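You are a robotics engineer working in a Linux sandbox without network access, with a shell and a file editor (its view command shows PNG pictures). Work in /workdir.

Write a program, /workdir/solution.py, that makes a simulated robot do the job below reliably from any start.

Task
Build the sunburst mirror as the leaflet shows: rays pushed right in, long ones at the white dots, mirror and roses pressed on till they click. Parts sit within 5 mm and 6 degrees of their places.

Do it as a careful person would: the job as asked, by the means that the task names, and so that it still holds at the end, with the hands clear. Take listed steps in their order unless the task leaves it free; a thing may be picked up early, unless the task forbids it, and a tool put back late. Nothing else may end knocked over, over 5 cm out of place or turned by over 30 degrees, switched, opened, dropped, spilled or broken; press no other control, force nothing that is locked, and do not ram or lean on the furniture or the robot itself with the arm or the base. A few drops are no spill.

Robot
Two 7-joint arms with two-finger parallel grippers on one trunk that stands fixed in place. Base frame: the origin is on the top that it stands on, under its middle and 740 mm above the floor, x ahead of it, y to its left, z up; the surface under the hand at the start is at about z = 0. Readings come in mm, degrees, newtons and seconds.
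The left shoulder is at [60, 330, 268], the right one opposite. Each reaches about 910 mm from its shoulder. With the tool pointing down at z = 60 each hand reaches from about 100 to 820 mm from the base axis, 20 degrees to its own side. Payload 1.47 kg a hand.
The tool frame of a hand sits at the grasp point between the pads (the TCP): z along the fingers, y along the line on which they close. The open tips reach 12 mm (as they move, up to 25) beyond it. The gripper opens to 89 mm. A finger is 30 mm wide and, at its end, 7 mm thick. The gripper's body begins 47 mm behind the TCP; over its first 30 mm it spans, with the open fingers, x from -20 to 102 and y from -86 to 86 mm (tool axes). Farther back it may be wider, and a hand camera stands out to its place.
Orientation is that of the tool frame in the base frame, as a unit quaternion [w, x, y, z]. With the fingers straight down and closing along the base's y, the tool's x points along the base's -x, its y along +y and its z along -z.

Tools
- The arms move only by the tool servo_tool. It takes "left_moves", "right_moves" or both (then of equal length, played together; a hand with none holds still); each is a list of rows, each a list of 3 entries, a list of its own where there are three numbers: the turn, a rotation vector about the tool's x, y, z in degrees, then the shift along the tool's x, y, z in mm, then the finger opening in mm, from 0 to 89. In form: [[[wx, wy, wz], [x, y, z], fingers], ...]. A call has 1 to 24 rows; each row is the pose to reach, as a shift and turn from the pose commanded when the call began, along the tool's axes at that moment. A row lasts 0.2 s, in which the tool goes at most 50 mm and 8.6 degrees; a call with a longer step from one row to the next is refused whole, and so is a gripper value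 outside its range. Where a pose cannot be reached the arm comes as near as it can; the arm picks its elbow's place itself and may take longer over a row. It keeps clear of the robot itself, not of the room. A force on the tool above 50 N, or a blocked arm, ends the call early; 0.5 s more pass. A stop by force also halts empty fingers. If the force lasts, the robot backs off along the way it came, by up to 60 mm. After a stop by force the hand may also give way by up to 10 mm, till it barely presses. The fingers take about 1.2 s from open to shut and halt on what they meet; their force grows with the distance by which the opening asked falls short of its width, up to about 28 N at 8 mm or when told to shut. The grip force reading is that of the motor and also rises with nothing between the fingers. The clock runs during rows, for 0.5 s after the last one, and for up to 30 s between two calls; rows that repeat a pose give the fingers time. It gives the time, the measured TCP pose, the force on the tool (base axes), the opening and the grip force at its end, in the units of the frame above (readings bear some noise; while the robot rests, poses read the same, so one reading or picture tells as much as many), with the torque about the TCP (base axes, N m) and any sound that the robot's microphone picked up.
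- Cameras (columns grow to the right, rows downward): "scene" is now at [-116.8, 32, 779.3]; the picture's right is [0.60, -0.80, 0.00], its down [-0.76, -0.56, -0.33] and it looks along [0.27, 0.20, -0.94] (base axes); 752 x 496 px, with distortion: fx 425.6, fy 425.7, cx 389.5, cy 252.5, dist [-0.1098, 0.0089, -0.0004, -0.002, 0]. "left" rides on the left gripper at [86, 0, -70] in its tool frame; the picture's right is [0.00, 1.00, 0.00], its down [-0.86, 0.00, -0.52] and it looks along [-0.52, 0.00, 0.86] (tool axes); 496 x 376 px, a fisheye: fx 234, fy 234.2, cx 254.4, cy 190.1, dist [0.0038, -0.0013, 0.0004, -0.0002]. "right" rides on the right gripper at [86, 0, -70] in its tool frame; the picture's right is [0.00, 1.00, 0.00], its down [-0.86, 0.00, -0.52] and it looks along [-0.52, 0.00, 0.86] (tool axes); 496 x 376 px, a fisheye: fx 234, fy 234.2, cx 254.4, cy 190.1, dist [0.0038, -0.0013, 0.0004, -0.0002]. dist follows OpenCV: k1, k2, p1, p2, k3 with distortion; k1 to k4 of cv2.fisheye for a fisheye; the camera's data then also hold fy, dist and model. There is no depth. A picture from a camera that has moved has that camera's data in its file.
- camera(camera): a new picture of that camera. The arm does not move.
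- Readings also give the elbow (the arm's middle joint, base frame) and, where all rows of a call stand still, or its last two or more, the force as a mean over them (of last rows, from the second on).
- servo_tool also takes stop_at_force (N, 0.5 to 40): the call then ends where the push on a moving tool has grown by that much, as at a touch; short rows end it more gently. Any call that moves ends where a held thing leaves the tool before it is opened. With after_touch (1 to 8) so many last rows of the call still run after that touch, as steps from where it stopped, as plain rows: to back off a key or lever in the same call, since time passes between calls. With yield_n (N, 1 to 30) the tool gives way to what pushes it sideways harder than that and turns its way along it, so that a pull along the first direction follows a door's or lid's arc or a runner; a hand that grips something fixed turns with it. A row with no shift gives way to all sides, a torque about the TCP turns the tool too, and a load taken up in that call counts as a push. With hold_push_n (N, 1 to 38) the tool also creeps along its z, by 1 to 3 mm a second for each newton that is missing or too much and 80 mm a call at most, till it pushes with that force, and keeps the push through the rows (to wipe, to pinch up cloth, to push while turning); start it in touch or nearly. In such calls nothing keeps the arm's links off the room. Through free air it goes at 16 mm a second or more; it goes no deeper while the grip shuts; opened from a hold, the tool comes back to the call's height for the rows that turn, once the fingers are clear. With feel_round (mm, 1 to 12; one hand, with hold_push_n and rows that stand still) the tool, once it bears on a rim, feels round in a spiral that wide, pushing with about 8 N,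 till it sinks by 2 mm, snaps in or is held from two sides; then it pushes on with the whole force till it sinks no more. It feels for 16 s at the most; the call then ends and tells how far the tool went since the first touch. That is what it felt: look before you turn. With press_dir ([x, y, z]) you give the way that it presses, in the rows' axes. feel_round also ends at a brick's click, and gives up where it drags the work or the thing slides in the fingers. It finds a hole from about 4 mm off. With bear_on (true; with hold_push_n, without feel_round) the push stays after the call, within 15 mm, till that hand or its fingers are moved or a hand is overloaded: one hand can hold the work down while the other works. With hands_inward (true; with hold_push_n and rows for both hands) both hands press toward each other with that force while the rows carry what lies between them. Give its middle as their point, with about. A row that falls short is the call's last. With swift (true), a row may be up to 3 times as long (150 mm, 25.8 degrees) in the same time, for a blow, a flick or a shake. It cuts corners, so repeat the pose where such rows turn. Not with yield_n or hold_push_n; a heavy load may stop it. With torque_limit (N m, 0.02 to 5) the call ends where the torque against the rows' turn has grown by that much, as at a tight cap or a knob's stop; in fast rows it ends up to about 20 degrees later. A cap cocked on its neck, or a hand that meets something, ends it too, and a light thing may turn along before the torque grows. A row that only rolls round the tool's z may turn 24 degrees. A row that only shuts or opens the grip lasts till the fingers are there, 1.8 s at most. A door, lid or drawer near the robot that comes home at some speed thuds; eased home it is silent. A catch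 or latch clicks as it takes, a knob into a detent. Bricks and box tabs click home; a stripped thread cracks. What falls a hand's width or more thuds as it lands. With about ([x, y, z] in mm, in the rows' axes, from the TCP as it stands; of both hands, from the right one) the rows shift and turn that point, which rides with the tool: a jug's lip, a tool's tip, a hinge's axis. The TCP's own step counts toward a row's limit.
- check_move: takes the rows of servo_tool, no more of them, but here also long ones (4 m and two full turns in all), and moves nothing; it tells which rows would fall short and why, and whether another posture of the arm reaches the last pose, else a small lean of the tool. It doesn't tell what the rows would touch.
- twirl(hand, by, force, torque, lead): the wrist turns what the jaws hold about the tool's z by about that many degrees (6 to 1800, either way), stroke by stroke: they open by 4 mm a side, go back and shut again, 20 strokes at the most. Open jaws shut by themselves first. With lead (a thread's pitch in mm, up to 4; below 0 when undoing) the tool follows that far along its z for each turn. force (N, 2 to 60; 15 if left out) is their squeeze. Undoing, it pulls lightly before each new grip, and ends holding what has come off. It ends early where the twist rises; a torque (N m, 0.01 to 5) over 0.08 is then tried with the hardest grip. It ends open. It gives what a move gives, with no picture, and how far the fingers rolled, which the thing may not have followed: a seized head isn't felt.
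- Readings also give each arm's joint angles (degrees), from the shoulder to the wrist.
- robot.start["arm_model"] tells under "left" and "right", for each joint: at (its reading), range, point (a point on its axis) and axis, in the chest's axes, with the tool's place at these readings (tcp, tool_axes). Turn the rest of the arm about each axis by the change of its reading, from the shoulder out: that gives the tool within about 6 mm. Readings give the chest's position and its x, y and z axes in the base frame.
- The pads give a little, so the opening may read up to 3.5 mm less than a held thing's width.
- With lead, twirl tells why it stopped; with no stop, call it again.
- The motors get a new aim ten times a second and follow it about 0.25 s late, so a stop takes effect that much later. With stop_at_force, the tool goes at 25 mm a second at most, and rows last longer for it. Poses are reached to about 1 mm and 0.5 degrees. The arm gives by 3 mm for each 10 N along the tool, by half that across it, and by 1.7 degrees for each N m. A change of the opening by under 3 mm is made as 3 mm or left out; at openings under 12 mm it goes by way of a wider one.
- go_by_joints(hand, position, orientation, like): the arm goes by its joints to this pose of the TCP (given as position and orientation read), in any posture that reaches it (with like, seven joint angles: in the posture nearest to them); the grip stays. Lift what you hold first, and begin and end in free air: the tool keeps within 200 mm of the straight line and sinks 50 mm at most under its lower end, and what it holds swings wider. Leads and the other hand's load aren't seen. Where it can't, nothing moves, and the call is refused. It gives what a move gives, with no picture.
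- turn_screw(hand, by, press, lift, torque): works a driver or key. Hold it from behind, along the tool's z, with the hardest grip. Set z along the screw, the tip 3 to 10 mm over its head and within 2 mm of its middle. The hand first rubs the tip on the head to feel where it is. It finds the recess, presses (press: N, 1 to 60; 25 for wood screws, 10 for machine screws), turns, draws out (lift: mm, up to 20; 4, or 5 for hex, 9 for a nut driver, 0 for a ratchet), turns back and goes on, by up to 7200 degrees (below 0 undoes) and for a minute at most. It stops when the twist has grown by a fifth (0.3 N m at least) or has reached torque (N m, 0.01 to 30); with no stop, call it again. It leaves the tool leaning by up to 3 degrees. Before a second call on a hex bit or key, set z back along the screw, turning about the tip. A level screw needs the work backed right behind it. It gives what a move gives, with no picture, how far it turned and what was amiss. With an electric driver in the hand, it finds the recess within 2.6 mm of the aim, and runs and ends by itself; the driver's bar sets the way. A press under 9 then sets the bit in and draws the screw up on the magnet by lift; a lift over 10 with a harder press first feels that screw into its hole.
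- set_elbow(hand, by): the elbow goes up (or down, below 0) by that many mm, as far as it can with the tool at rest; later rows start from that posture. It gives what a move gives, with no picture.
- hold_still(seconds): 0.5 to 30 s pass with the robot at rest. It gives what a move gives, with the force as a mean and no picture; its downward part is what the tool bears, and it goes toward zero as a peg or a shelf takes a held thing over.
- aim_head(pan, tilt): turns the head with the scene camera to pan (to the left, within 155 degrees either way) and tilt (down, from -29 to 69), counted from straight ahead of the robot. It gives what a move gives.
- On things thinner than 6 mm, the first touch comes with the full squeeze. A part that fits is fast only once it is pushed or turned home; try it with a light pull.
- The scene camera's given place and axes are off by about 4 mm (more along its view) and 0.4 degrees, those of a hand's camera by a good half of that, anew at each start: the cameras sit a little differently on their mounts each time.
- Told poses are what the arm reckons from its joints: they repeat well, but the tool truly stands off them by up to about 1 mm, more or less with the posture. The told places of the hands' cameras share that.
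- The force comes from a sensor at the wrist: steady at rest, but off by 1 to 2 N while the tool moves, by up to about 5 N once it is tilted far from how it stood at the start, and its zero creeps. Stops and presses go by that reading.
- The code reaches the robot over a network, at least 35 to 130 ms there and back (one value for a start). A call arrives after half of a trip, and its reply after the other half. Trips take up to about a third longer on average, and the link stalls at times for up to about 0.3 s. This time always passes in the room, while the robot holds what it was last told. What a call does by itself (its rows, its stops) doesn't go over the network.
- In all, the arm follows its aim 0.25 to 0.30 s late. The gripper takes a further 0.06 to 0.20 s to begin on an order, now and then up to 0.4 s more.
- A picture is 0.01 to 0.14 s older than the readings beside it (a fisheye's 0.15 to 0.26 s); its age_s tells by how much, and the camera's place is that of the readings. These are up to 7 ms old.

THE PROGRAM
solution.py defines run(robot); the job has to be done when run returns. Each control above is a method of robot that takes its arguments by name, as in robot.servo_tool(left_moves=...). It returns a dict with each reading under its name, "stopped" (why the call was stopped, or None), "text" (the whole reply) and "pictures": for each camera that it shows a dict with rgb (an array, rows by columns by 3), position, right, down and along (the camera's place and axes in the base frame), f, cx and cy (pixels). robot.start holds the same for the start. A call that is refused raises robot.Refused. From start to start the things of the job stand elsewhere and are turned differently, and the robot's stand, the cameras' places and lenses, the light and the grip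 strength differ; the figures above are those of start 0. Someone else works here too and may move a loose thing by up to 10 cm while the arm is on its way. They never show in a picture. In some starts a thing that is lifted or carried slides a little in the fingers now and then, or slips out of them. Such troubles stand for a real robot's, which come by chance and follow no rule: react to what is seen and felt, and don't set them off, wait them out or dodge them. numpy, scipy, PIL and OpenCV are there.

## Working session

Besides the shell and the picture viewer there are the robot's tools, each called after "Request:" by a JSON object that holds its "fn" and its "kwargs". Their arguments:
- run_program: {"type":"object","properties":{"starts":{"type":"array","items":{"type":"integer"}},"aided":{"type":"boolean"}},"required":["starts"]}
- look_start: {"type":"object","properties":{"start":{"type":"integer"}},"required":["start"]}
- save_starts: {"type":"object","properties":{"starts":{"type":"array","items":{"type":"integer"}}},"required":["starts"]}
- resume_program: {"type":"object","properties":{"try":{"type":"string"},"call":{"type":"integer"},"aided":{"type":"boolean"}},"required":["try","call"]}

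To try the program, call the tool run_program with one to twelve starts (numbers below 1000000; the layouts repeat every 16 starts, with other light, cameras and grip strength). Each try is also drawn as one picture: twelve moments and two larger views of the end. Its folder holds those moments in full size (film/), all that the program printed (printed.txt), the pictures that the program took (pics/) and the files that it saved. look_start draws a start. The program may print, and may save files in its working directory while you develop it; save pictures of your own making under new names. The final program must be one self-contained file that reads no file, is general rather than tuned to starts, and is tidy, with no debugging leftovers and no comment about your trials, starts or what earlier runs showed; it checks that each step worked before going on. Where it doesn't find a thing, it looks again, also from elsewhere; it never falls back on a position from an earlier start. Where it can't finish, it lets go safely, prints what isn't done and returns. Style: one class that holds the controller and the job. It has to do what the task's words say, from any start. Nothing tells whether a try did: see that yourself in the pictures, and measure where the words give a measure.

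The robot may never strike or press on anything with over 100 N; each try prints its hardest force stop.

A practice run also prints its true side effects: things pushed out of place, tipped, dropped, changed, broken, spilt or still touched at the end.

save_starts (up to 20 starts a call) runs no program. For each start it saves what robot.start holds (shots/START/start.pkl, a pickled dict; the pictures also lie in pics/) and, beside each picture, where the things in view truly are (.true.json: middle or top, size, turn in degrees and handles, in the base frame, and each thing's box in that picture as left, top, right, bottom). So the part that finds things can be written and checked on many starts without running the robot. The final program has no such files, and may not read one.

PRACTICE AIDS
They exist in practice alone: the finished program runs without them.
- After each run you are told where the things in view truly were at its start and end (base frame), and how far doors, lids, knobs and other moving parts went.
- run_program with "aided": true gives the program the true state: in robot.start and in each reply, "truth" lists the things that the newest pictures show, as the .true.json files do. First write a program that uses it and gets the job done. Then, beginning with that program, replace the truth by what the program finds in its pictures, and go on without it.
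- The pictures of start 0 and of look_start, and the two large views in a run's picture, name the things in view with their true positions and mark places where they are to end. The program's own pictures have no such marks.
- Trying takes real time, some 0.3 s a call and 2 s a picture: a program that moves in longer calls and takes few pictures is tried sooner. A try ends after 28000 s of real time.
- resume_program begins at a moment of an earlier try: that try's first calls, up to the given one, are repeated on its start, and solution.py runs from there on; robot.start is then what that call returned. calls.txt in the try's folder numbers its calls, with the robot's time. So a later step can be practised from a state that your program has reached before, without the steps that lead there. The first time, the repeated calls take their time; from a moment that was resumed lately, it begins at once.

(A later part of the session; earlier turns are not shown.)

Request:
{"fn": "run_program", "kwargs": {"starts": [16,18,19,20,21,22,25,26,28,29,30,31], "aided": true}}

```text
start 16: the program ran to its end; ended at 1657 s after 977 calls; force stops 0; side effects: none; picture: runs/022_start16/film.png
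truly, at the start (base frame, mm): sunburst hub middle [214.0, 144.0, 16.0], turned 109.0 degrees; long rosebud ray middle [-37.0, 500.0, 18.0], turned 83.0 degrees; long rosebud ray middle [3.0, 495.0, 18.0], turned 83.0 degrees; long rosebud ray middle [42.0, 490.0, 18.0], turned 83.0 degrees; long rosebud ray middle [82.0, 485.0, 18.0], turned 83.0 degrees; long rosebud ray middle [122.0, 479.0, 18.0], turned 83.0 degrees; long rosebud ray middle [161.0, 474.0, 18.0], turned 83.0 degrees; short pearl ray middle [-26.0, -134.0, 18.0], turned -94.0 degrees; short pearl ray middle [14.0, -137.0, 18.0], turned -94.0 degrees; short pearl ray middle [54.0, -140.0, 18.0], turned -94.0 degrees; short pearl ray middle [94.0, -142.0, 18.0], turned -94.0 degrees; short pearl ray middle [134.0, -145.0, 18.0], turned -94.0 degrees; short pearl ray middle [173.0, -148.0, 18.0], turned -94.0 degrees; round gilt mirror middle [326.0, 4.0, 6.0], turned -79.0 degrees; pink paper rose middle [174.0, 307.0, 15.0], turned 54.0 degrees; pink paper rose middle [252.0, 427.0, 15.0], turned -115.0 degrees
truly, at the end (base frame, mm): sunburst hub middle [338.0, 680.0, 16.0], turned -60.0 degrees; long rosebud ray middle [463.0, 680.0, 11.0], turned 0.0 degrees; long rosebud ray middle [403.0, 787.0, 11.0], turned 58.0 degrees; long rosebud ray middle [275.0, 572.0, 11.0], turned -120.0 degrees; long rosebud ray middle [401.0, 571.0, 11.0], turned -60.0 degrees; long rosebud ray middle [214.0, 678.0, 11.0], turned -178.0 degrees; long rosebud ray middle [276.0, 788.0, 11.0], turned 121.0 degrees; short pearl ray middle [424.0, 630.0, 10.0], turned -31.0 degrees; short pearl ray middle [254.0, 631.0, 10.0], turned -148.0 degrees; short pearl ray middle [338.0, 582.0, 10.0], turned -89.0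 degrees; short pearl ray middle [254.0, 729.0, 11.0], turned 150.0 degrees; short pearl ray middle [339.0, 777.0, 10.0], turned 89.0 degrees; short pearl ray middle [423.0, 729.0, 11.0], turned 30.0 degrees; round gilt mirror middle [338.0, 680.0, 28.0], turned 101.0 degrees; pink paper rose middle [174.0, 307.0, 15.0], turned 54.0 degrees; pink paper rose middle [289.0, 681.0, 37.0], turned -54.0 degrees
Looking again: a part (short) is out of reach.
Looking again: all ways of the left arm were refused.
Looking again: all ways of the left arm were refused.
Looking again: all ways of the left arm were refused.
Not fitted: rose at 300 degrees.
calls 977 real 2207 cpu 136

start 18: the program ran to its end; ended at 1631 s after 893 calls; force stops 0; side effects: none; picture: runs/022_start18/film.png
truly, at the start (base frame, mm): sunburst hub middle [6.0, -155.0, 16.0], turned 25.0 degrees; long rosebud ray middle [24.0, 150.0, 18.0], turned 84.0 degrees; long rosebud ray middle [64.0, 146.0, 18.0], turned 84.0 degrees; long rosebud ray middle [104.0, 142.0, 18.0], turned 84.0 degrees; long rosebud ray middle [144.0, 138.0, 18.0], turned 84.0 degrees; long rosebud ray middle [184.0, 134.0, 18.0], turned 84.0 degrees; long rosebud ray middle [223.0, 130.0, 18.0], turned 84.0 degrees; short pearl ray middle [16.0, -472.0, 18.0], turned -119.0 degrees; short pearl ray middle [51.0, -491.0, 18.0], turned -119.0 degrees; short pearl ray middle [86.0, -511.0, 18.0], turned -119.0 degrees; short pearl ray middle [121.0, -530.0, 18.0], turned -119.0 degrees; short pearl ray middle [156.0, -549.0, 18.0], turned -119.0 degrees; short pearl ray middle [191.0, -568.0, 18.0], turned -119.0 degrees; round gilt mirror middle [185.0, -262.0, 6.0], turned 41.0 degrees;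 pink paper rose middle [279.0, -168.0, 15.0], turned -82.0 degrees; pink paper rose middle [265.0, -32.0, 15.0], turned 70.0 degrees
truly, at the end (base frame, mm): sunburst hub middle [362.0, 318.0, 16.0], turned 84.0 degrees; long rosebud ray middle [465.0, 246.0, 11.0], turned -34.0 degrees; long rosebud ray middle [350.0, 193.0, 11.0], turned -95.0 degrees; long rosebud ray middle [248.0, 267.0, 11.0], turned -156.0 degrees; long rosebud ray middle [476.0, 370.0, 11.0], turned 25.0 degrees; long rosebud ray middle [260.0, 390.0, 11.0], turned 145.0 degrees; long rosebud ray middle [375.0, 442.0, 11.0], turned 84.0 degrees; short pearl ray middle [459.0, 308.0, 10.0], turned -7.0 degrees; short pearl ray middle [401.0, 229.0, 11.0], turned -67.0 degrees; short pearl ray middle [305.0, 237.0, 10.0], turned -125.0 degrees; short pearl ray middle [266.0, 328.0, 11.0], turned 174.0 degrees; short pearl ray middle [419.0, 399.0, 10.0], turned 55.0 degrees; round gilt mirror middle [185.0, -262.0, 6.0], turned 41.0 degrees; pink paper rose middle [279.0, -168.0, 15.0], turned -82.0 degrees; pink paper rose middle [265.0, -32.0, 15.0], turned 70.0 degrees; pink paper rose middle [304.0, -315.0, 15.0], turned -81.0 degrees
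Looking again: a part (hub) slipped out of the fingers.
Looking again: the left arm did not get there.
Looking again: all ways of the left arm were refused.
Looking again: all ways of the left arm were refused.
Not fitted: mirror at 0 degrees, rose at 60 degrees, rose at 180 degrees, rose at 300 degrees.
calls 893 real 2284 cpu 154

start 19: the program ran to its end; ended at 1707 s after 944 calls; force stops 0; side effects: none; picture: runs/022_start19/film.png
truly, at the start (base frame, mm): sunburst hub middle [245.0, -122.0, 16.0], turned -167.0 degrees; long rosebud ray middle [-19.0, 165.0, 18.0], turned 95.0 degrees; long rosebud ray middle [21.0, 169.0, 18.0], turned 95.0 degrees; long rosebud ray middle [61.0, 172.0, 18.0], turned 95.0 degrees; long rosebud ray middle [101.0, 175.0, 18.0], turned 95.0 degrees; long rosebud ray middle [141.0, 179.0, 18.0], turned 95.0 degrees; long rosebud ray middle [181.0, 182.0, 18.0], turned 95.0 degrees; short pearl ray middle [-51.0, -548.0, 18.0], turned -85.0 degrees; short pearl ray middle [-11.0, -545.0, 18.0], turned -85.0 degrees; short pearl ray middle [29.0, -541.0, 18.0], turned -85.0 degrees; short pearl ray middle [69.0, -538.0, 18.0], turned -85.0 degrees; short pearl ray middle [109.0, -534.0, 18.0], turned -85.0 degrees; short pearl ray middle [148.0, -531.0, 18.0], turned -85.0 degrees; round gilt mirror middle [231.0, -359.0, 6.0], turned 73.0 degrees; pink paper rose middle [237.0, 53.0, 15.0], turned -105.0 degrees; pink paper rose middle [282.0, 129.0, 15.0], turned -170.0 degrees
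truly, at the end (base frame, mm): sunburst hub middle [369.0, -576.0, 16.0], turned 93.0 degrees; long rosebud ray middle [481.0, -632.0, 11.0], turned -26.0 degrees; long rosebud ray middle [473.0, -506.0, 11.0], turned 35.0 degrees; long rosebud ray middle [361.0, -450.0, 11.0], turned 94.0 degrees; long rosebud ray middle [257.0, -519.0, 11.0], turned 153.0 degrees; long rosebud ray middle [264.0, -644.0, 11.0], turned -147.0 degrees; long rosebud ray middle [378.0, -701.0, 11.0], turned -85.0 degrees; short pearl ray middle [314.0, -492.0, 10.0], turned 123.0 degrees; short pearl ray middle [413.0, -486.0, 10.0], turned 65.0 degrees; short pearl ray middle [271.0, -581.0, 11.0], turned -177.0 degrees; short pearl ray middle [466.0, -570.0, 10.0], turned 3.0 degrees; short pearl ray middle [326.0, -664.0, 10.0], turned -115.0 degrees; short pearl ray middle [422.0, -657.0, 11.0], turned -56.0 degrees; round gilt mirror middle [369.0, -576.0, 28.0], turned -14.0 degrees; pink paper rose middle [413.0, -598.0, 37.0], turned -131.0 degrees; pink paper rose middle [328.0, -603.0, 37.0], turned 44.0 degrees
Looking again: a part (rose) is not where it was.
Looking again: a part (rose) is not where it was.
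Looking again: a part (rose) is not where it was.
Looking again: the hub doesn't hold what it should.
Not fitted: long at 0 degrees, long at 60 degrees, long at 300 degrees, short at 30 degrees, short at 90 degrees.
calls 944 real 2294 cpu 131

start 20: the program ran to its end; ended at 636 s after 337 calls; force stops 0; side effects: none; picture: runs/022_start20/film.png
truly, at the start (base frame, mm): sunburst hub middle [221.0, 135.0, 16.0], turned -96.0 degrees; long rosebud ray middle [331.0, -55.0, 18.0], turned -82.0 degrees; long rosebud ray middle [291.0, -61.0, 18.0], turned -82.0 degrees; long rosebud ray middle [252.0, -67.0, 18.0], turned -82.0 degrees; long rosebud ray middle [212.0, -73.0, 18.0], turned -82.0 degrees; long rosebud ray middle [172.0, -79.0, 18.0], turned -82.0 degrees; long rosebud ray middle [133.0, -85.0, 18.0], turned -82.0 degrees; short pearl ray middle [315.0, 648.0, 18.0], turned 82.0 degrees; short pearl ray middle [276.0, 653.0, 18.0], turned 82.0 degrees; short pearl ray middle [236.0, 659.0, 18.0], turned 82.0 degrees; short pearl ray middle [196.0, 665.0, 18.0], turned 82.0 degrees; short pearl ray middle [157.0, 670.0, 18.0], turned 82.0 degrees; short pearl ray middle [117.0, 676.0, 18.0], turned 82.0 degrees; round gilt mirror middle [42.0, 455.0, 6.0], turned -167.0 degrees; pink paper rose middle [-18.0, 171.0, 15.0], turned -172.0 degrees; pink paper rose middle [36.0, 83.0, 15.0], turned 166.0 degrees
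truly, at the end (base frame, mm): sunburst hub middle [-82.0, 701.0, 16.0], turned 93.0 degrees; long rosebud ray middle [328.0, -66.0, 17.0], turned -48.0 degrees; long rosebud ray middle [30.0, 642.0, 11.0], turned -28.0 degrees; long rosebud ray middle [232.0, -91.0, 18.0], turned -81.0 degrees; long rosebud ray middle [24.0, 769.0, 11.0], turned 33.0 degrees; long rosebud ray middle [153.0, -105.0, 18.0], turned -81.0 degrees; long rosebud ray middle [114.0, -111.0, 18.0], turned -81.0 degrees; short pearl ray middle [314.0, 647.0, 18.0], turned 82.0 degrees; short pearl ray middle [274.0, 653.0, 18.0], turned 82.0 degrees; short pearl ray middle [235.0, 659.0, 18.0], turned 82.0 degrees; short pearl ray middle [195.0, 665.0, 18.0], turned 82.0 degrees; short pearl ray middle [156.0, 670.0, 18.0], turned 82.0 degrees; short pearl ray middle [261.0, 828.0, 6.0], turned 139.0 degrees; round gilt mirror middle [42.0, 455.0, 6.0], turned -167.0 degrees; pink paper rose middle [-18.0, 171.0, 15.0], turned -172.0 degrees; pink paper rose middle [36.0, 83.0, 15.0], turned 166.0 degrees
Looking again: a part (hub) slipped out of the fingers.
Looking again: a part (long) is not where it was.
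Looking again: a part (long) is not where it was.
Looking again: a part (long) is not where it was.
Not fitted: long at 60 degrees, long at 120 degrees, long at 180 degrees, long at 240 degrees, short at 30 degrees, short at 90 degrees, short at 150 degrees, short at 210 degrees, short at 270 degrees, short at 330 degrees, mirror at 0 degrees, rose at 60 degrees, rose at 180 degrees, rose at 300 degrees.
calls 337 real 924 cpu 99

start 21: the program ran to its end; ended at 1737 s after 984 calls; force stops 0; side effects: none; picture: runs/022_start21/film.png
truly, at the start (base frame, mm): sunburst hub middle [229.0, -132.0, 16.0], turned 159.0 degrees; long rosebud ray middle [9.0, 152.0, 18.0], turned 98.0 degrees; long rosebud ray middle [49.0, 158.0, 18.0], turned 98.0 degrees; long rosebud ray middle [89.0, 163.0, 18.0], turned 98.0 degrees; long rosebud ray middle [128.0, 169.0, 18.0], turned 98.0 degrees; long rosebud ray middle [168.0, 174.0, 18.0], turned 98.0 degrees; long rosebud ray middle [207.0, 180.0, 18.0], turned 98.0 degrees; short pearl ray middle [-38.0, -476.0, 18.0], turned -80.0 degrees; short pearl ray middle [2.0, -469.0, 18.0], turned -80.0 degrees; short pearl ray middle [41.0, -462.0, 18.0], turned -80.0 degrees; short pearl ray middle [80.0, -456.0, 18.0], turned -80.0 degrees; short pearl ray middle [120.0, -449.0, 18.0], turned -80.0 degrees; short pearl ray middle [159.0, -442.0, 18.0], turned -80.0 degrees; round gilt mirror middle [281.0, -265.0, 6.0], turned -6.0 degrees; pink paper rose middle [243.0, 39.0, 15.0], turned 114.0 degrees; pink paper rose middle [357.0, 130.0, 15.0], turned 125.0 degrees
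truly, at the end (base frame, mm): sunburst hub middle [218.0, -683.0, 16.0], turned 25.0 degrees; long rosebud ray middle [320.0, -755.0, 11.0], turned -36.0 degrees; long rosebud ray middle [205.0, -808.0, 11.0], turned -97.0 degrees; long rosebud ray middle [115.0, -611.0, 11.0], turned 145.0 degrees; long rosebud ray middle [104.0, -735.0, 11.0], turned -157.0 degrees; long rosebud ray middle [330.0, -629.0, 11.0], turned 26.0 degrees; long rosebud ray middle [227.0, -557.0, 11.0], turned 86.0 degrees; short pearl ray middle [273.0, -602.0, 10.0], turned 57.0 degrees; short pearl ray middle [119.0, -674.0, 10.0], turned 174.0 degrees; short pearl ray middle [162.0, -763.0, 11.0], turned -126.0 degrees; short pearl ray middle [314.0, -691.0, 10.0], turned -4.0 degrees; short pearl ray middle [258.0, -772.0, 10.0], turned -66.0 degrees; short pearl ray middle [175.0, -594.0, 10.0], turned 116.0 degrees; round gilt mirror middle [218.0, -683.0, 28.0], turned -128.0 degrees; pink paper rose middle [177.0, -656.0, 37.0], turned 79.0 degrees; pink paper rose middle [262.0, -662.0, 37.0], turned 151.0 degrees
Looking again: the fingers missed a part (hub).
Looking again: a part (hub) slipped out of the fingers.
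Looking again: a part (rose) is not where it was.
Looking again: the hub doesn't hold what it should.
The sunburst mirror is built.
calls 984 real 2315 cpu 145

start 22: the program ran to its end; ended at 1061 s after 593 calls; force stops 0; side effects: none; picture: runs/022_start22/film.png
truly, at the start (base frame, mm): sunburst hub middle [208.0, 239.0, 16.0], turned -115.0 degrees; long rosebud ray middle [337.0, 1.0, 18.0], turned -75.0 degrees; long rosebud ray middle [299.0, -9.0, 18.0], turned -75.0 degrees; long rosebud ray middle [260.0, -20.0, 18.0], turned -75.0 degrees; long rosebud ray middle [221.0, -30.0, 18.0], turned -75.0 degrees; long rosebud ray middle [183.0, -41.0, 18.0], turned -75.0 degrees; long rosebud ray middle [144.0, -51.0, 18.0], turned -75.0 degrees; short pearl ray middle [284.0, 607.0, 18.0], turned 83.0 degrees; short pearl ray middle [244.0, 613.0, 18.0], turned 83.0 degrees; short pearl ray middle [204.0, 618.0, 18.0], turned 83.0 degrees; short pearl ray middle [165.0, 623.0, 18.0], turned 83.0 degrees; short pearl ray middle [125.0, 628.0, 18.0], turned 83.0 degrees; short pearl ray middle [85.0, 633.0, 18.0], turned 83.0 degrees; round gilt mirror middle [42.0, 444.0, 6.0], turned -87.0 degrees; pink paper rose middle [-37.0, 205.0, 15.0], turned -13.0 degrees; pink paper rose middle [28.0, 100.0, 15.0], turned 173.0 degrees
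truly, at the end (base frame, mm): sunburst hub middle [-92.0, 690.0, 16.0], turned 78.0 degrees; long rosebud ray middle [-208.0, 808.0, 7.0], turned 136.0 degrees; long rosebud ray middle [-119.0, 568.0, 11.0], turned -102.0 degrees; long rosebud ray middle [26.0, 729.0, 11.0], turned 19.0 degrees; long rosebud ray middle [31.0, 942.0, 7.0], turned -6.0 degrees; long rosebud ray middle [-211.0, 653.0, 11.0], turned -163.0 degrees; long rosebud ray middle [276.0, 797.0, 7.0], turned -47.0 degrees; short pearl ray middle [203.0, 618.0, 18.0], turned 82.0 degrees; short pearl ray middle [163.0, 623.0, 18.0], turned 82.0 degrees; short pearl ray middle [124.0, 628.0, 18.0], turned 82.0 degrees; short pearl ray middle [180.0, 829.0, 6.0], turned 128.0 degrees; round gilt mirror middle [42.0, 444.0, 6.0], turned -87.0 degrees; pink paper rose middle [-37.0, 205.0, 15.0], turned -13.0 degrees; pink paper rose middle [28.0, 100.0, 15.0], turned 173.0 degrees; pink paper rose middle [-32.0, 475.0, 15.0], turned -149.0 degrees; fern sprig middle [25.0, -854.0, 5.0], turned 90.0 degrees
Looking again: the hub doesn't hold what it should.
Looking again: the hub doesn't hold what it should.
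Looking again: a part (long) slipped out of the fingers.
Looking again: a part (long) is not where it was.
Not fitted: long at 60 degrees, long at 120 degrees, long at 300 degrees, short at 30 degrees, short at 90 degrees, short at 150 degrees, short at 210 degrees, short at 270 degrees, short at 330 degrees, mirror at 0 degrees, rose at 60 degrees, rose at 180 degrees, rose at 300 degrees.
calls 593 real 1453 cpu 120

start 25: the program ran to its end; ended at 557 s after 330 calls; force stops 0; side effects: none; picture: runs/022_start25/film.png
truly, at the start (base frame, mm): sunburst hub middle [188.0, -155.0, 16.0], turned 21.0 degrees; long rosebud ray middle [-29.0, 163.0, 18.0], turned 99.0 degrees; long rosebud ray middle [10.0, 169.0, 18.0], turned 99.0 degrees; long rosebud ray middle [50.0, 175.0, 18.0], turned 99.0 degrees; long rosebud ray middle [89.0, 181.0, 18.0], turned 99.0 degrees; long rosebud ray middle [129.0, 188.0, 18.0], turned 99.0 degrees; long rosebud ray middle [168.0, 194.0, 18.0], turned 99.0 degrees; short pearl ray middle [64.0, -475.0, 18.0], turned -87.0 degrees; short pearl ray middle [104.0, -473.0, 18.0], turned -87.0 degrees; short pearl ray middle [144.0, -472.0, 18.0], turned -87.0 degrees; short pearl ray middle [184.0, -470.0, 18.0], turned -87.0 degrees; short pearl ray middle [224.0, -468.0, 18.0], turned -87.0 degrees; short pearl ray middle [264.0, -466.0, 18.0], turned -87.0 degrees; round gilt mirror middle [285.0, -344.0, 6.0], turned 142.0 degrees; pink paper rose middle [344.0, -36.0, 15.0], turned -65.0 degrees; pink paper rose middle [238.0, 145.0, 15.0], turned 179.0 degrees
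truly, at the end (base frame, mm): sunburst hub middle [233.0, -702.0, 16.0], turned -112.0 degrees; long rosebud ray middle [-29.0, 163.0, 18.0], turned 99.0 degrees; long rosebud ray middle [10.0, 169.0, 18.0], turned 99.0 degrees; long rosebud ray middle [50.0, 175.0, 18.0], turned 99.0 degrees; long rosebud ray middle [89.0, 181.0, 18.0], turned 99.0 degrees; long rosebud ray middle [129.0, 188.0, 18.0], turned 99.0 degrees; long rosebud ray middle [168.0, 194.0, 18.0], turned 99.0 degrees; short pearl ray middle [63.0, -475.0, 18.0], turned -87.0 degrees; short pearl ray middle [19.0, -614.0, 6.0], turned -105.0 degrees; short pearl ray middle [143.0, -472.0, 18.0], turned -87.0 degrees; short pearl ray middle [469.0, -579.0, 6.0], turned 128.0 degrees; short pearl ray middle [262.0, -466.0, 18.0], turned -87.0 degrees; round gilt mirror middle [285.0, -344.0, 6.0], turned 142.0 degrees; pink paper rose middle [344.0, -36.0, 15.0], turned -65.0 degrees; pink paper rose middle [238.0, 145.0, 15.0], turned 179.0 degrees; pink paper rose middle [20.0, -806.0, 15.0], turned -104.0 degrees
Looking again: a part (short) is not where it was.
Looking again: a part (short) is not where it was.
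Looking again: the fingers missed a part (rose).
Looking again: a part (long) is not where it was.
Not fitted: long at 0 degrees, long at 60 degrees, long at 120 degrees, long at 180 degrees, long at 240 degrees, long at 300 degrees, short at 30 degrees, short at 90 degrees, short at 150 degrees, short at 210 degrees, short at 270 degrees, short at 330 degrees, mirror at 0 degrees, rose at 0 degrees, rose at 120 degrees, rose at 240 degrees.
calls 330 real 852 cpu 108

start 26: the program ran to its end; ended at 1181 s after 648 calls; force stops 0; side effects: none; picture: runs/022_start26/film.png
truly, at the start (base frame, mm): sunburst hub middle [74.0, -149.0, 16.0], turned -158.0 degrees; long rosebud ray middle [75.0, 103.0, 18.0], turned 96.0 degrees; long rosebud ray middle [114.0, 107.0, 18.0], turned 96.0 degrees; long rosebud ray middle [154.0, 112.0, 18.0], turned 96.0 degrees; long rosebud ray middle [194.0, 116.0, 18.0], turned 96.0 degrees; long rosebud ray middle [234.0, 121.0, 18.0], turned 96.0 degrees; long rosebud ray middle [273.0, 125.0, 18.0], turned 96.0 degrees; short pearl ray middle [9.0, -553.0, 18.0], turned -108.0 degrees; short pearl ray middle [47.0, -565.0, 18.0], turned -108.0 degrees; short pearl ray middle [86.0, -577.0, 18.0], turned -108.0 degrees; short pearl ray middle [124.0, -589.0, 18.0], turned -108.0 degrees; short pearl ray middle [162.0, -602.0, 18.0], turned -108.0 degrees; short pearl ray middle [200.0, -614.0, 18.0], turned -108.0 degrees; round gilt mirror middle [355.0, -389.0, 6.0], turned 78.0 degrees; pink paper rose middle [221.0, -137.0, 15.0], turned 120.0 degrees; pink paper rose middle [282.0, -16.0, 15.0], turned -81.0 degrees
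truly, at the end (base frame, mm): sunburst hub middle [391.0, 301.0, 16.0], turned -49.0 degrees; long rosebud ray middle [473.0, 208.0, 11.0], turned -48.0 degrees; long rosebud ray middle [349.0, 183.0, 11.0], turned -110.0 degrees; long rosebud ray middle [268.0, 278.0, 11.0], turned -170.0 degrees; long rosebud ray middle [310.0, 396.0, 11.0], turned 131.0 degrees; long rosebud ray middle [431.0, 420.0, 11.0], turned 72.0 degrees; long rosebud ray middle [513.0, 326.0, 11.0], turned 13.0 degrees; short pearl ray middle [13.0, -553.0, 18.0], turned -108.0 degrees; short pearl ray middle [51.0, -566.0, 18.0], turned -108.0 degrees; short pearl ray middle [89.0, -578.0, 18.0], turned -108.0 degrees; short pearl ray middle [127.0, -590.0, 18.0], turned -108.0 degrees; short pearl ray middle [372.0, 397.0, 10.0], turned 102.0 degrees; short pearl ray middle [465.0, 364.0, 11.0], turned 40.0 degrees; round gilt mirror middle [355.0, -389.0, 6.0], turned 78.0 degrees; pink paper rose middle [221.0, -137.0, 15.0], turned 120.0 degrees; pink paper rose middle [282.0, -16.0, 15.0], turned -81.0 degrees
Looking again: a part (short) is not where it was.
Looking again: a part (short) is not where it was.
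Looking again: a part (short) is not where it was.
Looking again: a part (short) is not where it was.
Not fitted: short at 150 degrees, short at 210 degrees, short at 270 degrees, short at 330 degrees, mirror at 0 degrees, rose at 60 degrees, rose at 180 degrees, rose at 300 degrees.
calls 648 real 1616 cpu 129

start 28: the program ran to its end; ended at 1642 s after 872 calls; force stops 0; side effects: none; picture: runs/022_start28/film.png
truly, at the start (base frame, mm): sunburst hub middle [159.0, -71.0, 16.0], turned -108.0 degrees; long rosebud ray middle [53.0, 160.0, 18.0], turned 99.0 degrees; long rosebud ray middle [93.0, 165.0, 18.0], turned 99.0 degrees; long rosebud ray middle [132.0, 171.0, 18.0], turned 99.0 degrees; long rosebud ray middle [172.0, 177.0, 18.0], turned 99.0 degrees; long rosebud ray middle [211.0, 183.0, 18.0], turned 99.0 degrees; long rosebud ray middle [251.0, 189.0, 18.0], turned 99.0 degrees; short pearl ray middle [96.0, -530.0, 18.0], turned -94.0 degrees; short pearl ray middle [136.0, -532.0, 18.0], turned -94.0 degrees; short pearl ray middle [176.0, -535.0, 18.0], turned -94.0 degrees; short pearl ray middle [216.0, -538.0, 18.0], turned -94.0 degrees; short pearl ray middle [256.0, -540.0, 18.0], turned -94.0 degrees; short pearl ray middle [296.0, -543.0, 18.0], turned -94.0 degrees; round gilt mirror middle [230.0, -375.0, 6.0], turned 101.0 degrees; pink paper rose middle [280.0, -6.0, 15.0], turned -23.0 degrees; pink paper rose middle [363.0, 87.0, 15.0], turned -148.0 degrees
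truly, at the end (base frame, mm): sunburst hub middle [415.0, 303.0, 16.0], turned -46.0 degrees; long rosebud ray middle [500.0, 212.0, 11.0], turned -47.0 degrees; long rosebud ray middle [379.0, 184.0, 11.0], turned -107.0 degrees; long rosebud ray middle [292.0, 274.0, 11.0], turned -167.0 degrees; long rosebud ray middle [327.0, 397.0, 11.0], turned 133.0 degrees; long rosebud ray middle [536.0, 333.0, 11.0], turned 14.0 degrees; long rosebud ray middle [448.0, 425.0, 11.0], turned 75.0 degrees; short pearl ray middle [94.0, -529.0, 18.0], turned -94.0 degrees; short pearl ray middle [284.0, -95.0, 6.0], turned -49.0 degrees; short pearl ray middle [320.0, 331.0, 11.0], turned 164.0 degrees; short pearl ray middle [391.0, 398.0, 10.0], turned 104.0 degrees; short pearl ray middle [485.0, 371.0, 11.0], turned 44.0 degrees; short pearl ray middle [344.0, 236.0, 10.0], turned -138.0 degrees; round gilt mirror middle [230.0, -375.0, 6.0], turned 101.0 degrees; pink paper rose middle [280.0, -6.0, 15.0], turned -23.0 degrees; pink paper rose middle [260.0, 92.0, 15.0], turned -109.0 degrees
Looking again: the hub is not where it was.
Looking again: the hub is not where it was.
Looking again: the hub is not where it was.
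Looking again: the hub doesn't hold what it should.
Not fitted: short at 270 degrees, short at 330 degrees, mirror at 0 degrees, rose at 60 degrees, rose at 180 degrees, rose at 300 degrees.
calls 872 real 2255 cpu 164

start 29: the program ran to its end; ended at 590 s after 306 calls; force stops 0; side effects: none; picture: runs/022_start29/film.png
truly, at the start (base frame, mm): sunburst hub middle [295.0, 155.0, 16.0], turned 66.0 degrees; long rosebud ray middle [341.0, -93.0, 18.0], turned -88.0 degrees; long rosebud ray middle [301.0, -95.0, 18.0], turned -88.0 degrees; long rosebud ray middle [261.0, -96.0, 18.0], turned -88.0 degrees; long rosebud ray middle [221.0, -98.0, 18.0], turned -88.0 degrees; long rosebud ray middle [181.0, -99.0, 18.0], turned -88.0 degrees; long rosebud ray middle [141.0, -100.0, 18.0], turned -88.0 degrees; short pearl ray middle [326.0, 669.0, 18.0], turned 115.0 degrees; short pearl ray middle [289.0, 652.0, 18.0], turned 115.0 degrees; short pearl ray middle [253.0, 636.0, 18.0], turned 115.0 degrees; short pearl ray middle [217.0, 619.0, 18.0], turned 115.0 degrees; short pearl ray middle [180.0, 602.0, 18.0], turned 115.0 degrees; short pearl ray middle [144.0, 586.0, 18.0], turned 115.0 degrees; round gilt mirror middle [79.0, 470.0, 6.0], turned -155.0 degrees; pink paper rose middle [78.0, 166.0, 15.0], turned -12.0 degrees; pink paper rose middle [6.0, 205.0, 15.0], turned 88.0 degrees
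truly, at the end (base frame, mm): sunburst hub middle [256.0, 205.0, 16.0], turned 92.0 degrees; long rosebud ray middle [341.0, -93.0, 18.0], turned -88.0 degrees; long rosebud ray middle [356.0, -291.0, 7.0], turned -106.0 degrees; long rosebud ray middle [323.0, -213.0, 7.0], turned 30.0 degrees; long rosebud ray middle [221.0, -98.0, 18.0], turned -88.0 degrees; long rosebud ray middle [181.0, -99.0, 18.0], turned -88.0 degrees; long rosebud ray middle [141.0, -101.0, 18.0], turned -88.0 degrees; short pearl ray middle [326.0, 669.0, 18.0], turned 115.0 degrees; short pearl ray middle [289.0, 652.0, 18.0], turned 115.0 degrees; short pearl ray middle [253.0, 636.0, 18.0], turned 115.0 degrees; short pearl ray middle [217.0, 619.0, 18.0], turned 115.0 degrees; short pearl ray middle [180.0, 602.0, 18.0], turned 115.0 degrees; short pearl ray middle [144.0, 586.0, 18.0], turned 115.0 degrees; round gilt mirror middle [79.0, 470.0, 6.0], turned -155.0 degrees; pink paper rose middle [388.0, -6.0, 15.0], turned -141.0 degrees; pink paper rose middle [6.0, 205.0, 15.0], turned 88.0 degrees
Looking again: a part (long) is not where it was.
Looking again: a part (long) is not where it was.
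Looking again: a part (long) is not where it was.
Looking again: a part (long) is not where it was.
Not fitted: long at 0 degrees, long at 60 degrees, long at 120 degrees, long at 180 degrees, long at 240 degrees, long at 300 degrees, short at 30 degrees, short at 90 degrees, short at 150 degrees, short at 210 degrees, short at 270 degrees, short at 330 degrees, mirror at 0 degrees, rose at 60 degrees, rose at 180 degrees, rose at 300 degrees.
calls 306 real 848 cpu 103

start 30: the program ran to its end; ended at 353 s after 200 calls; force stops 0; side effects: none; picture: runs/022_start30/film.png
truly, at the start (base frame, mm): sunburst hub middle [275.0, 287.0, 16.0], turned 20.0 degrees; long rosebud ray middle [365.0, -26.0, 18.0], turned -101.0 degrees; long rosebud ray middle [326.0, -18.0, 18.0], turned -101.0 degrees; long rosebud ray middle [287.0, -11.0, 18.0], turned -101.0 degrees; long rosebud ray middle [248.0, -3.0, 18.0], turned -101.0 degrees; long rosebud ray middle [208.0, 5.0, 18.0], turned -101.0 degrees; long rosebud ray middle [169.0, 13.0, 18.0], turned -101.0 degrees; short pearl ray middle [345.0, 536.0, 18.0], turned 101.0 degrees; short pearl ray middle [306.0, 529.0, 18.0], turned 101.0 degrees; short pearl ray middle [267.0, 521.0, 18.0], turned 101.0 degrees; short pearl ray middle [228.0, 513.0, 18.0], turned 101.0 degrees; short pearl ray middle [188.0, 506.0, 18.0], turned 101.0 degrees; short pearl ray middle [149.0, 498.0, 18.0], turned 101.0 degrees; round gilt mirror middle [67.0, 429.0, 6.0], turned -28.0 degrees; pink paper rose middle [13.0, 198.0, 15.0], turned 53.0 degrees; pink paper rose middle [6.0, 110.0, 15.0], turned 104.0 degrees
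truly, at the end (base frame, mm): sunburst hub middle [275.0, 287.0, 16.0], turned 20.0 degrees; long rosebud ray middle [365.0, -26.0, 18.0], turned -101.0 degrees; long rosebud ray middle [326.0, -18.0, 18.0], turned -101.0 degrees; long rosebud ray middle [287.0, -11.0, 18.0], turned -101.0 degrees; long rosebud ray middle [248.0, -3.0, 18.0], turned -101.0 degrees; long rosebud ray middle [208.0, 5.0, 18.0], turned -101.0 degrees; long rosebud ray middle [169.0, 13.0, 18.0], turned -101.0 degrees; short pearl ray middle [345.0, 536.0, 18.0], turned 101.0 degrees; short pearl ray middle [356.0, 668.0, 6.0], turned 97.0 degrees; short pearl ray middle [267.0, 521.0, 18.0], turned 101.0 degrees; short pearl ray middle [228.0, 514.0, 18.0], turned 101.0 degrees; short pearl ray middle [308.0, 876.0, 6.0], turned 160.0 degrees; round gilt mirror middle [67.0, 429.0, 6.0], turned -28.0 degrees; pink paper rose middle [13.0, 198.0, 15.0], turned 53.0 degrees; pink paper rose middle [6.0, 110.0, 15.0], turned 104.0 degrees; pink paper rose middle [87.0, 638.0, 16.0], turned 65.0 degrees
Looking again: a part (rose) slipped out of the fingers.
Looking again: a part (rose) is not where it was.
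Looking again: a part (rose) is not where it was.
Looking again: a part (rose) is not where it was.
Not fitted: long at 0 degrees, long at 60 degrees, long at 120 degrees, long at 180 degrees, long at 240 degrees, long at 300 degrees, short at 30 degrees, short at 90 degrees, short at 150 degrees, short at 210 degrees, short at 270 degrees, short at 330 degrees, mirror at 0 degrees, rose at 0 degrees, rose at 120 degrees, rose at 240 degrees.
calls 200 real 523 cpu 75

start 31: the program ran to its end; ended at 1547 s after 839 calls; force stops 0; side effects: none; picture: runs/022_start31/film.png
truly, at the start (base frame, mm): sunburst hub middle [76.0, -140.0, 16.0], turned 93.0 degrees; long rosebud ray middle [89.0, 69.0, 18.0], turned 96.0 degrees; long rosebud ray middle [129.0, 73.0, 18.0], turned 96.0 degrees; long rosebud ray middle [169.0, 78.0, 18.0], turned 96.0 degrees; long rosebud ray middle [208.0, 82.0, 18.0], turned 96.0 degrees; long rosebud ray middle [248.0, 87.0, 18.0], turned 96.0 degrees; long rosebud ray middle [288.0, 91.0, 18.0], turned 96.0 degrees; short pearl ray middle [-14.0, -605.0, 18.0], turned -91.0 degrees; short pearl ray middle [26.0, -606.0, 18.0], turned -91.0 degrees; short pearl ray middle [66.0, -606.0, 18.0], turned -91.0 degrees; short pearl ray middle [106.0, -607.0, 18.0], turned -91.0 degrees; short pearl ray middle [146.0, -608.0, 18.0], turned -91.0 degrees; short pearl ray middle [186.0, -609.0, 18.0], turned -91.0 degrees; round gilt mirror middle [256.0, -513.0, 6.0], turned 67.0 degrees; pink paper rose middle [212.0, -225.0, 15.0], turned 46.0 degrees; pink paper rose middle [337.0, -95.0, 15.0], turned -71.0 degrees
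truly, at the end (base frame, mm): sunburst hub middle [304.0, -778.0, 16.0], turned 110.0 degrees; long rosebud ray middle [428.0, -800.0, 11.0], turned -10.0 degrees; long rosebud ray middle [346.0, -896.0, 11.0], turned -71.0 degrees; long rosebud ray middle [222.0, -874.0, 11.0], turned -131.0 degrees; long rosebud ray middle [261.0, -660.0, 11.0], turned 110.0 degrees; long rosebud ray middle [385.0, -681.0, 11.0], turned 50.0 degrees; long rosebud ray middle [180.0, -757.0, 11.0], turned 170.0 degrees; short pearl ray middle [288.0, -874.0, 10.0], turned -99.0 degrees; short pearl ray middle [379.0, -841.0, 11.0], turned -40.0 degrees; short pearl ray middle [395.0, -743.0, 10.0], turned 22.0 degrees; short pearl ray middle [212.0, -812.0, 11.0], turned -160.0 degrees; short pearl ray middle [229.0, -715.0, 10.0], turned 139.0 degrees; short pearl ray middle [320.0, -680.0, 10.0], turned 80.0 degrees; round gilt mirror middle [304.0, -778.0, 28.0], turned 177.0 degrees; pink paper rose middle [352.0, -786.0, 37.0], turned 66.0 degrees; pink paper rose middle [272.0, -816.0, 37.0], turned 159.0 degrees
Looking again: the hub is not where it was.
Looking again: the hub is not where it was.
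The sunburst mirror is built.
calls 839 real 2069 cpu 110
```

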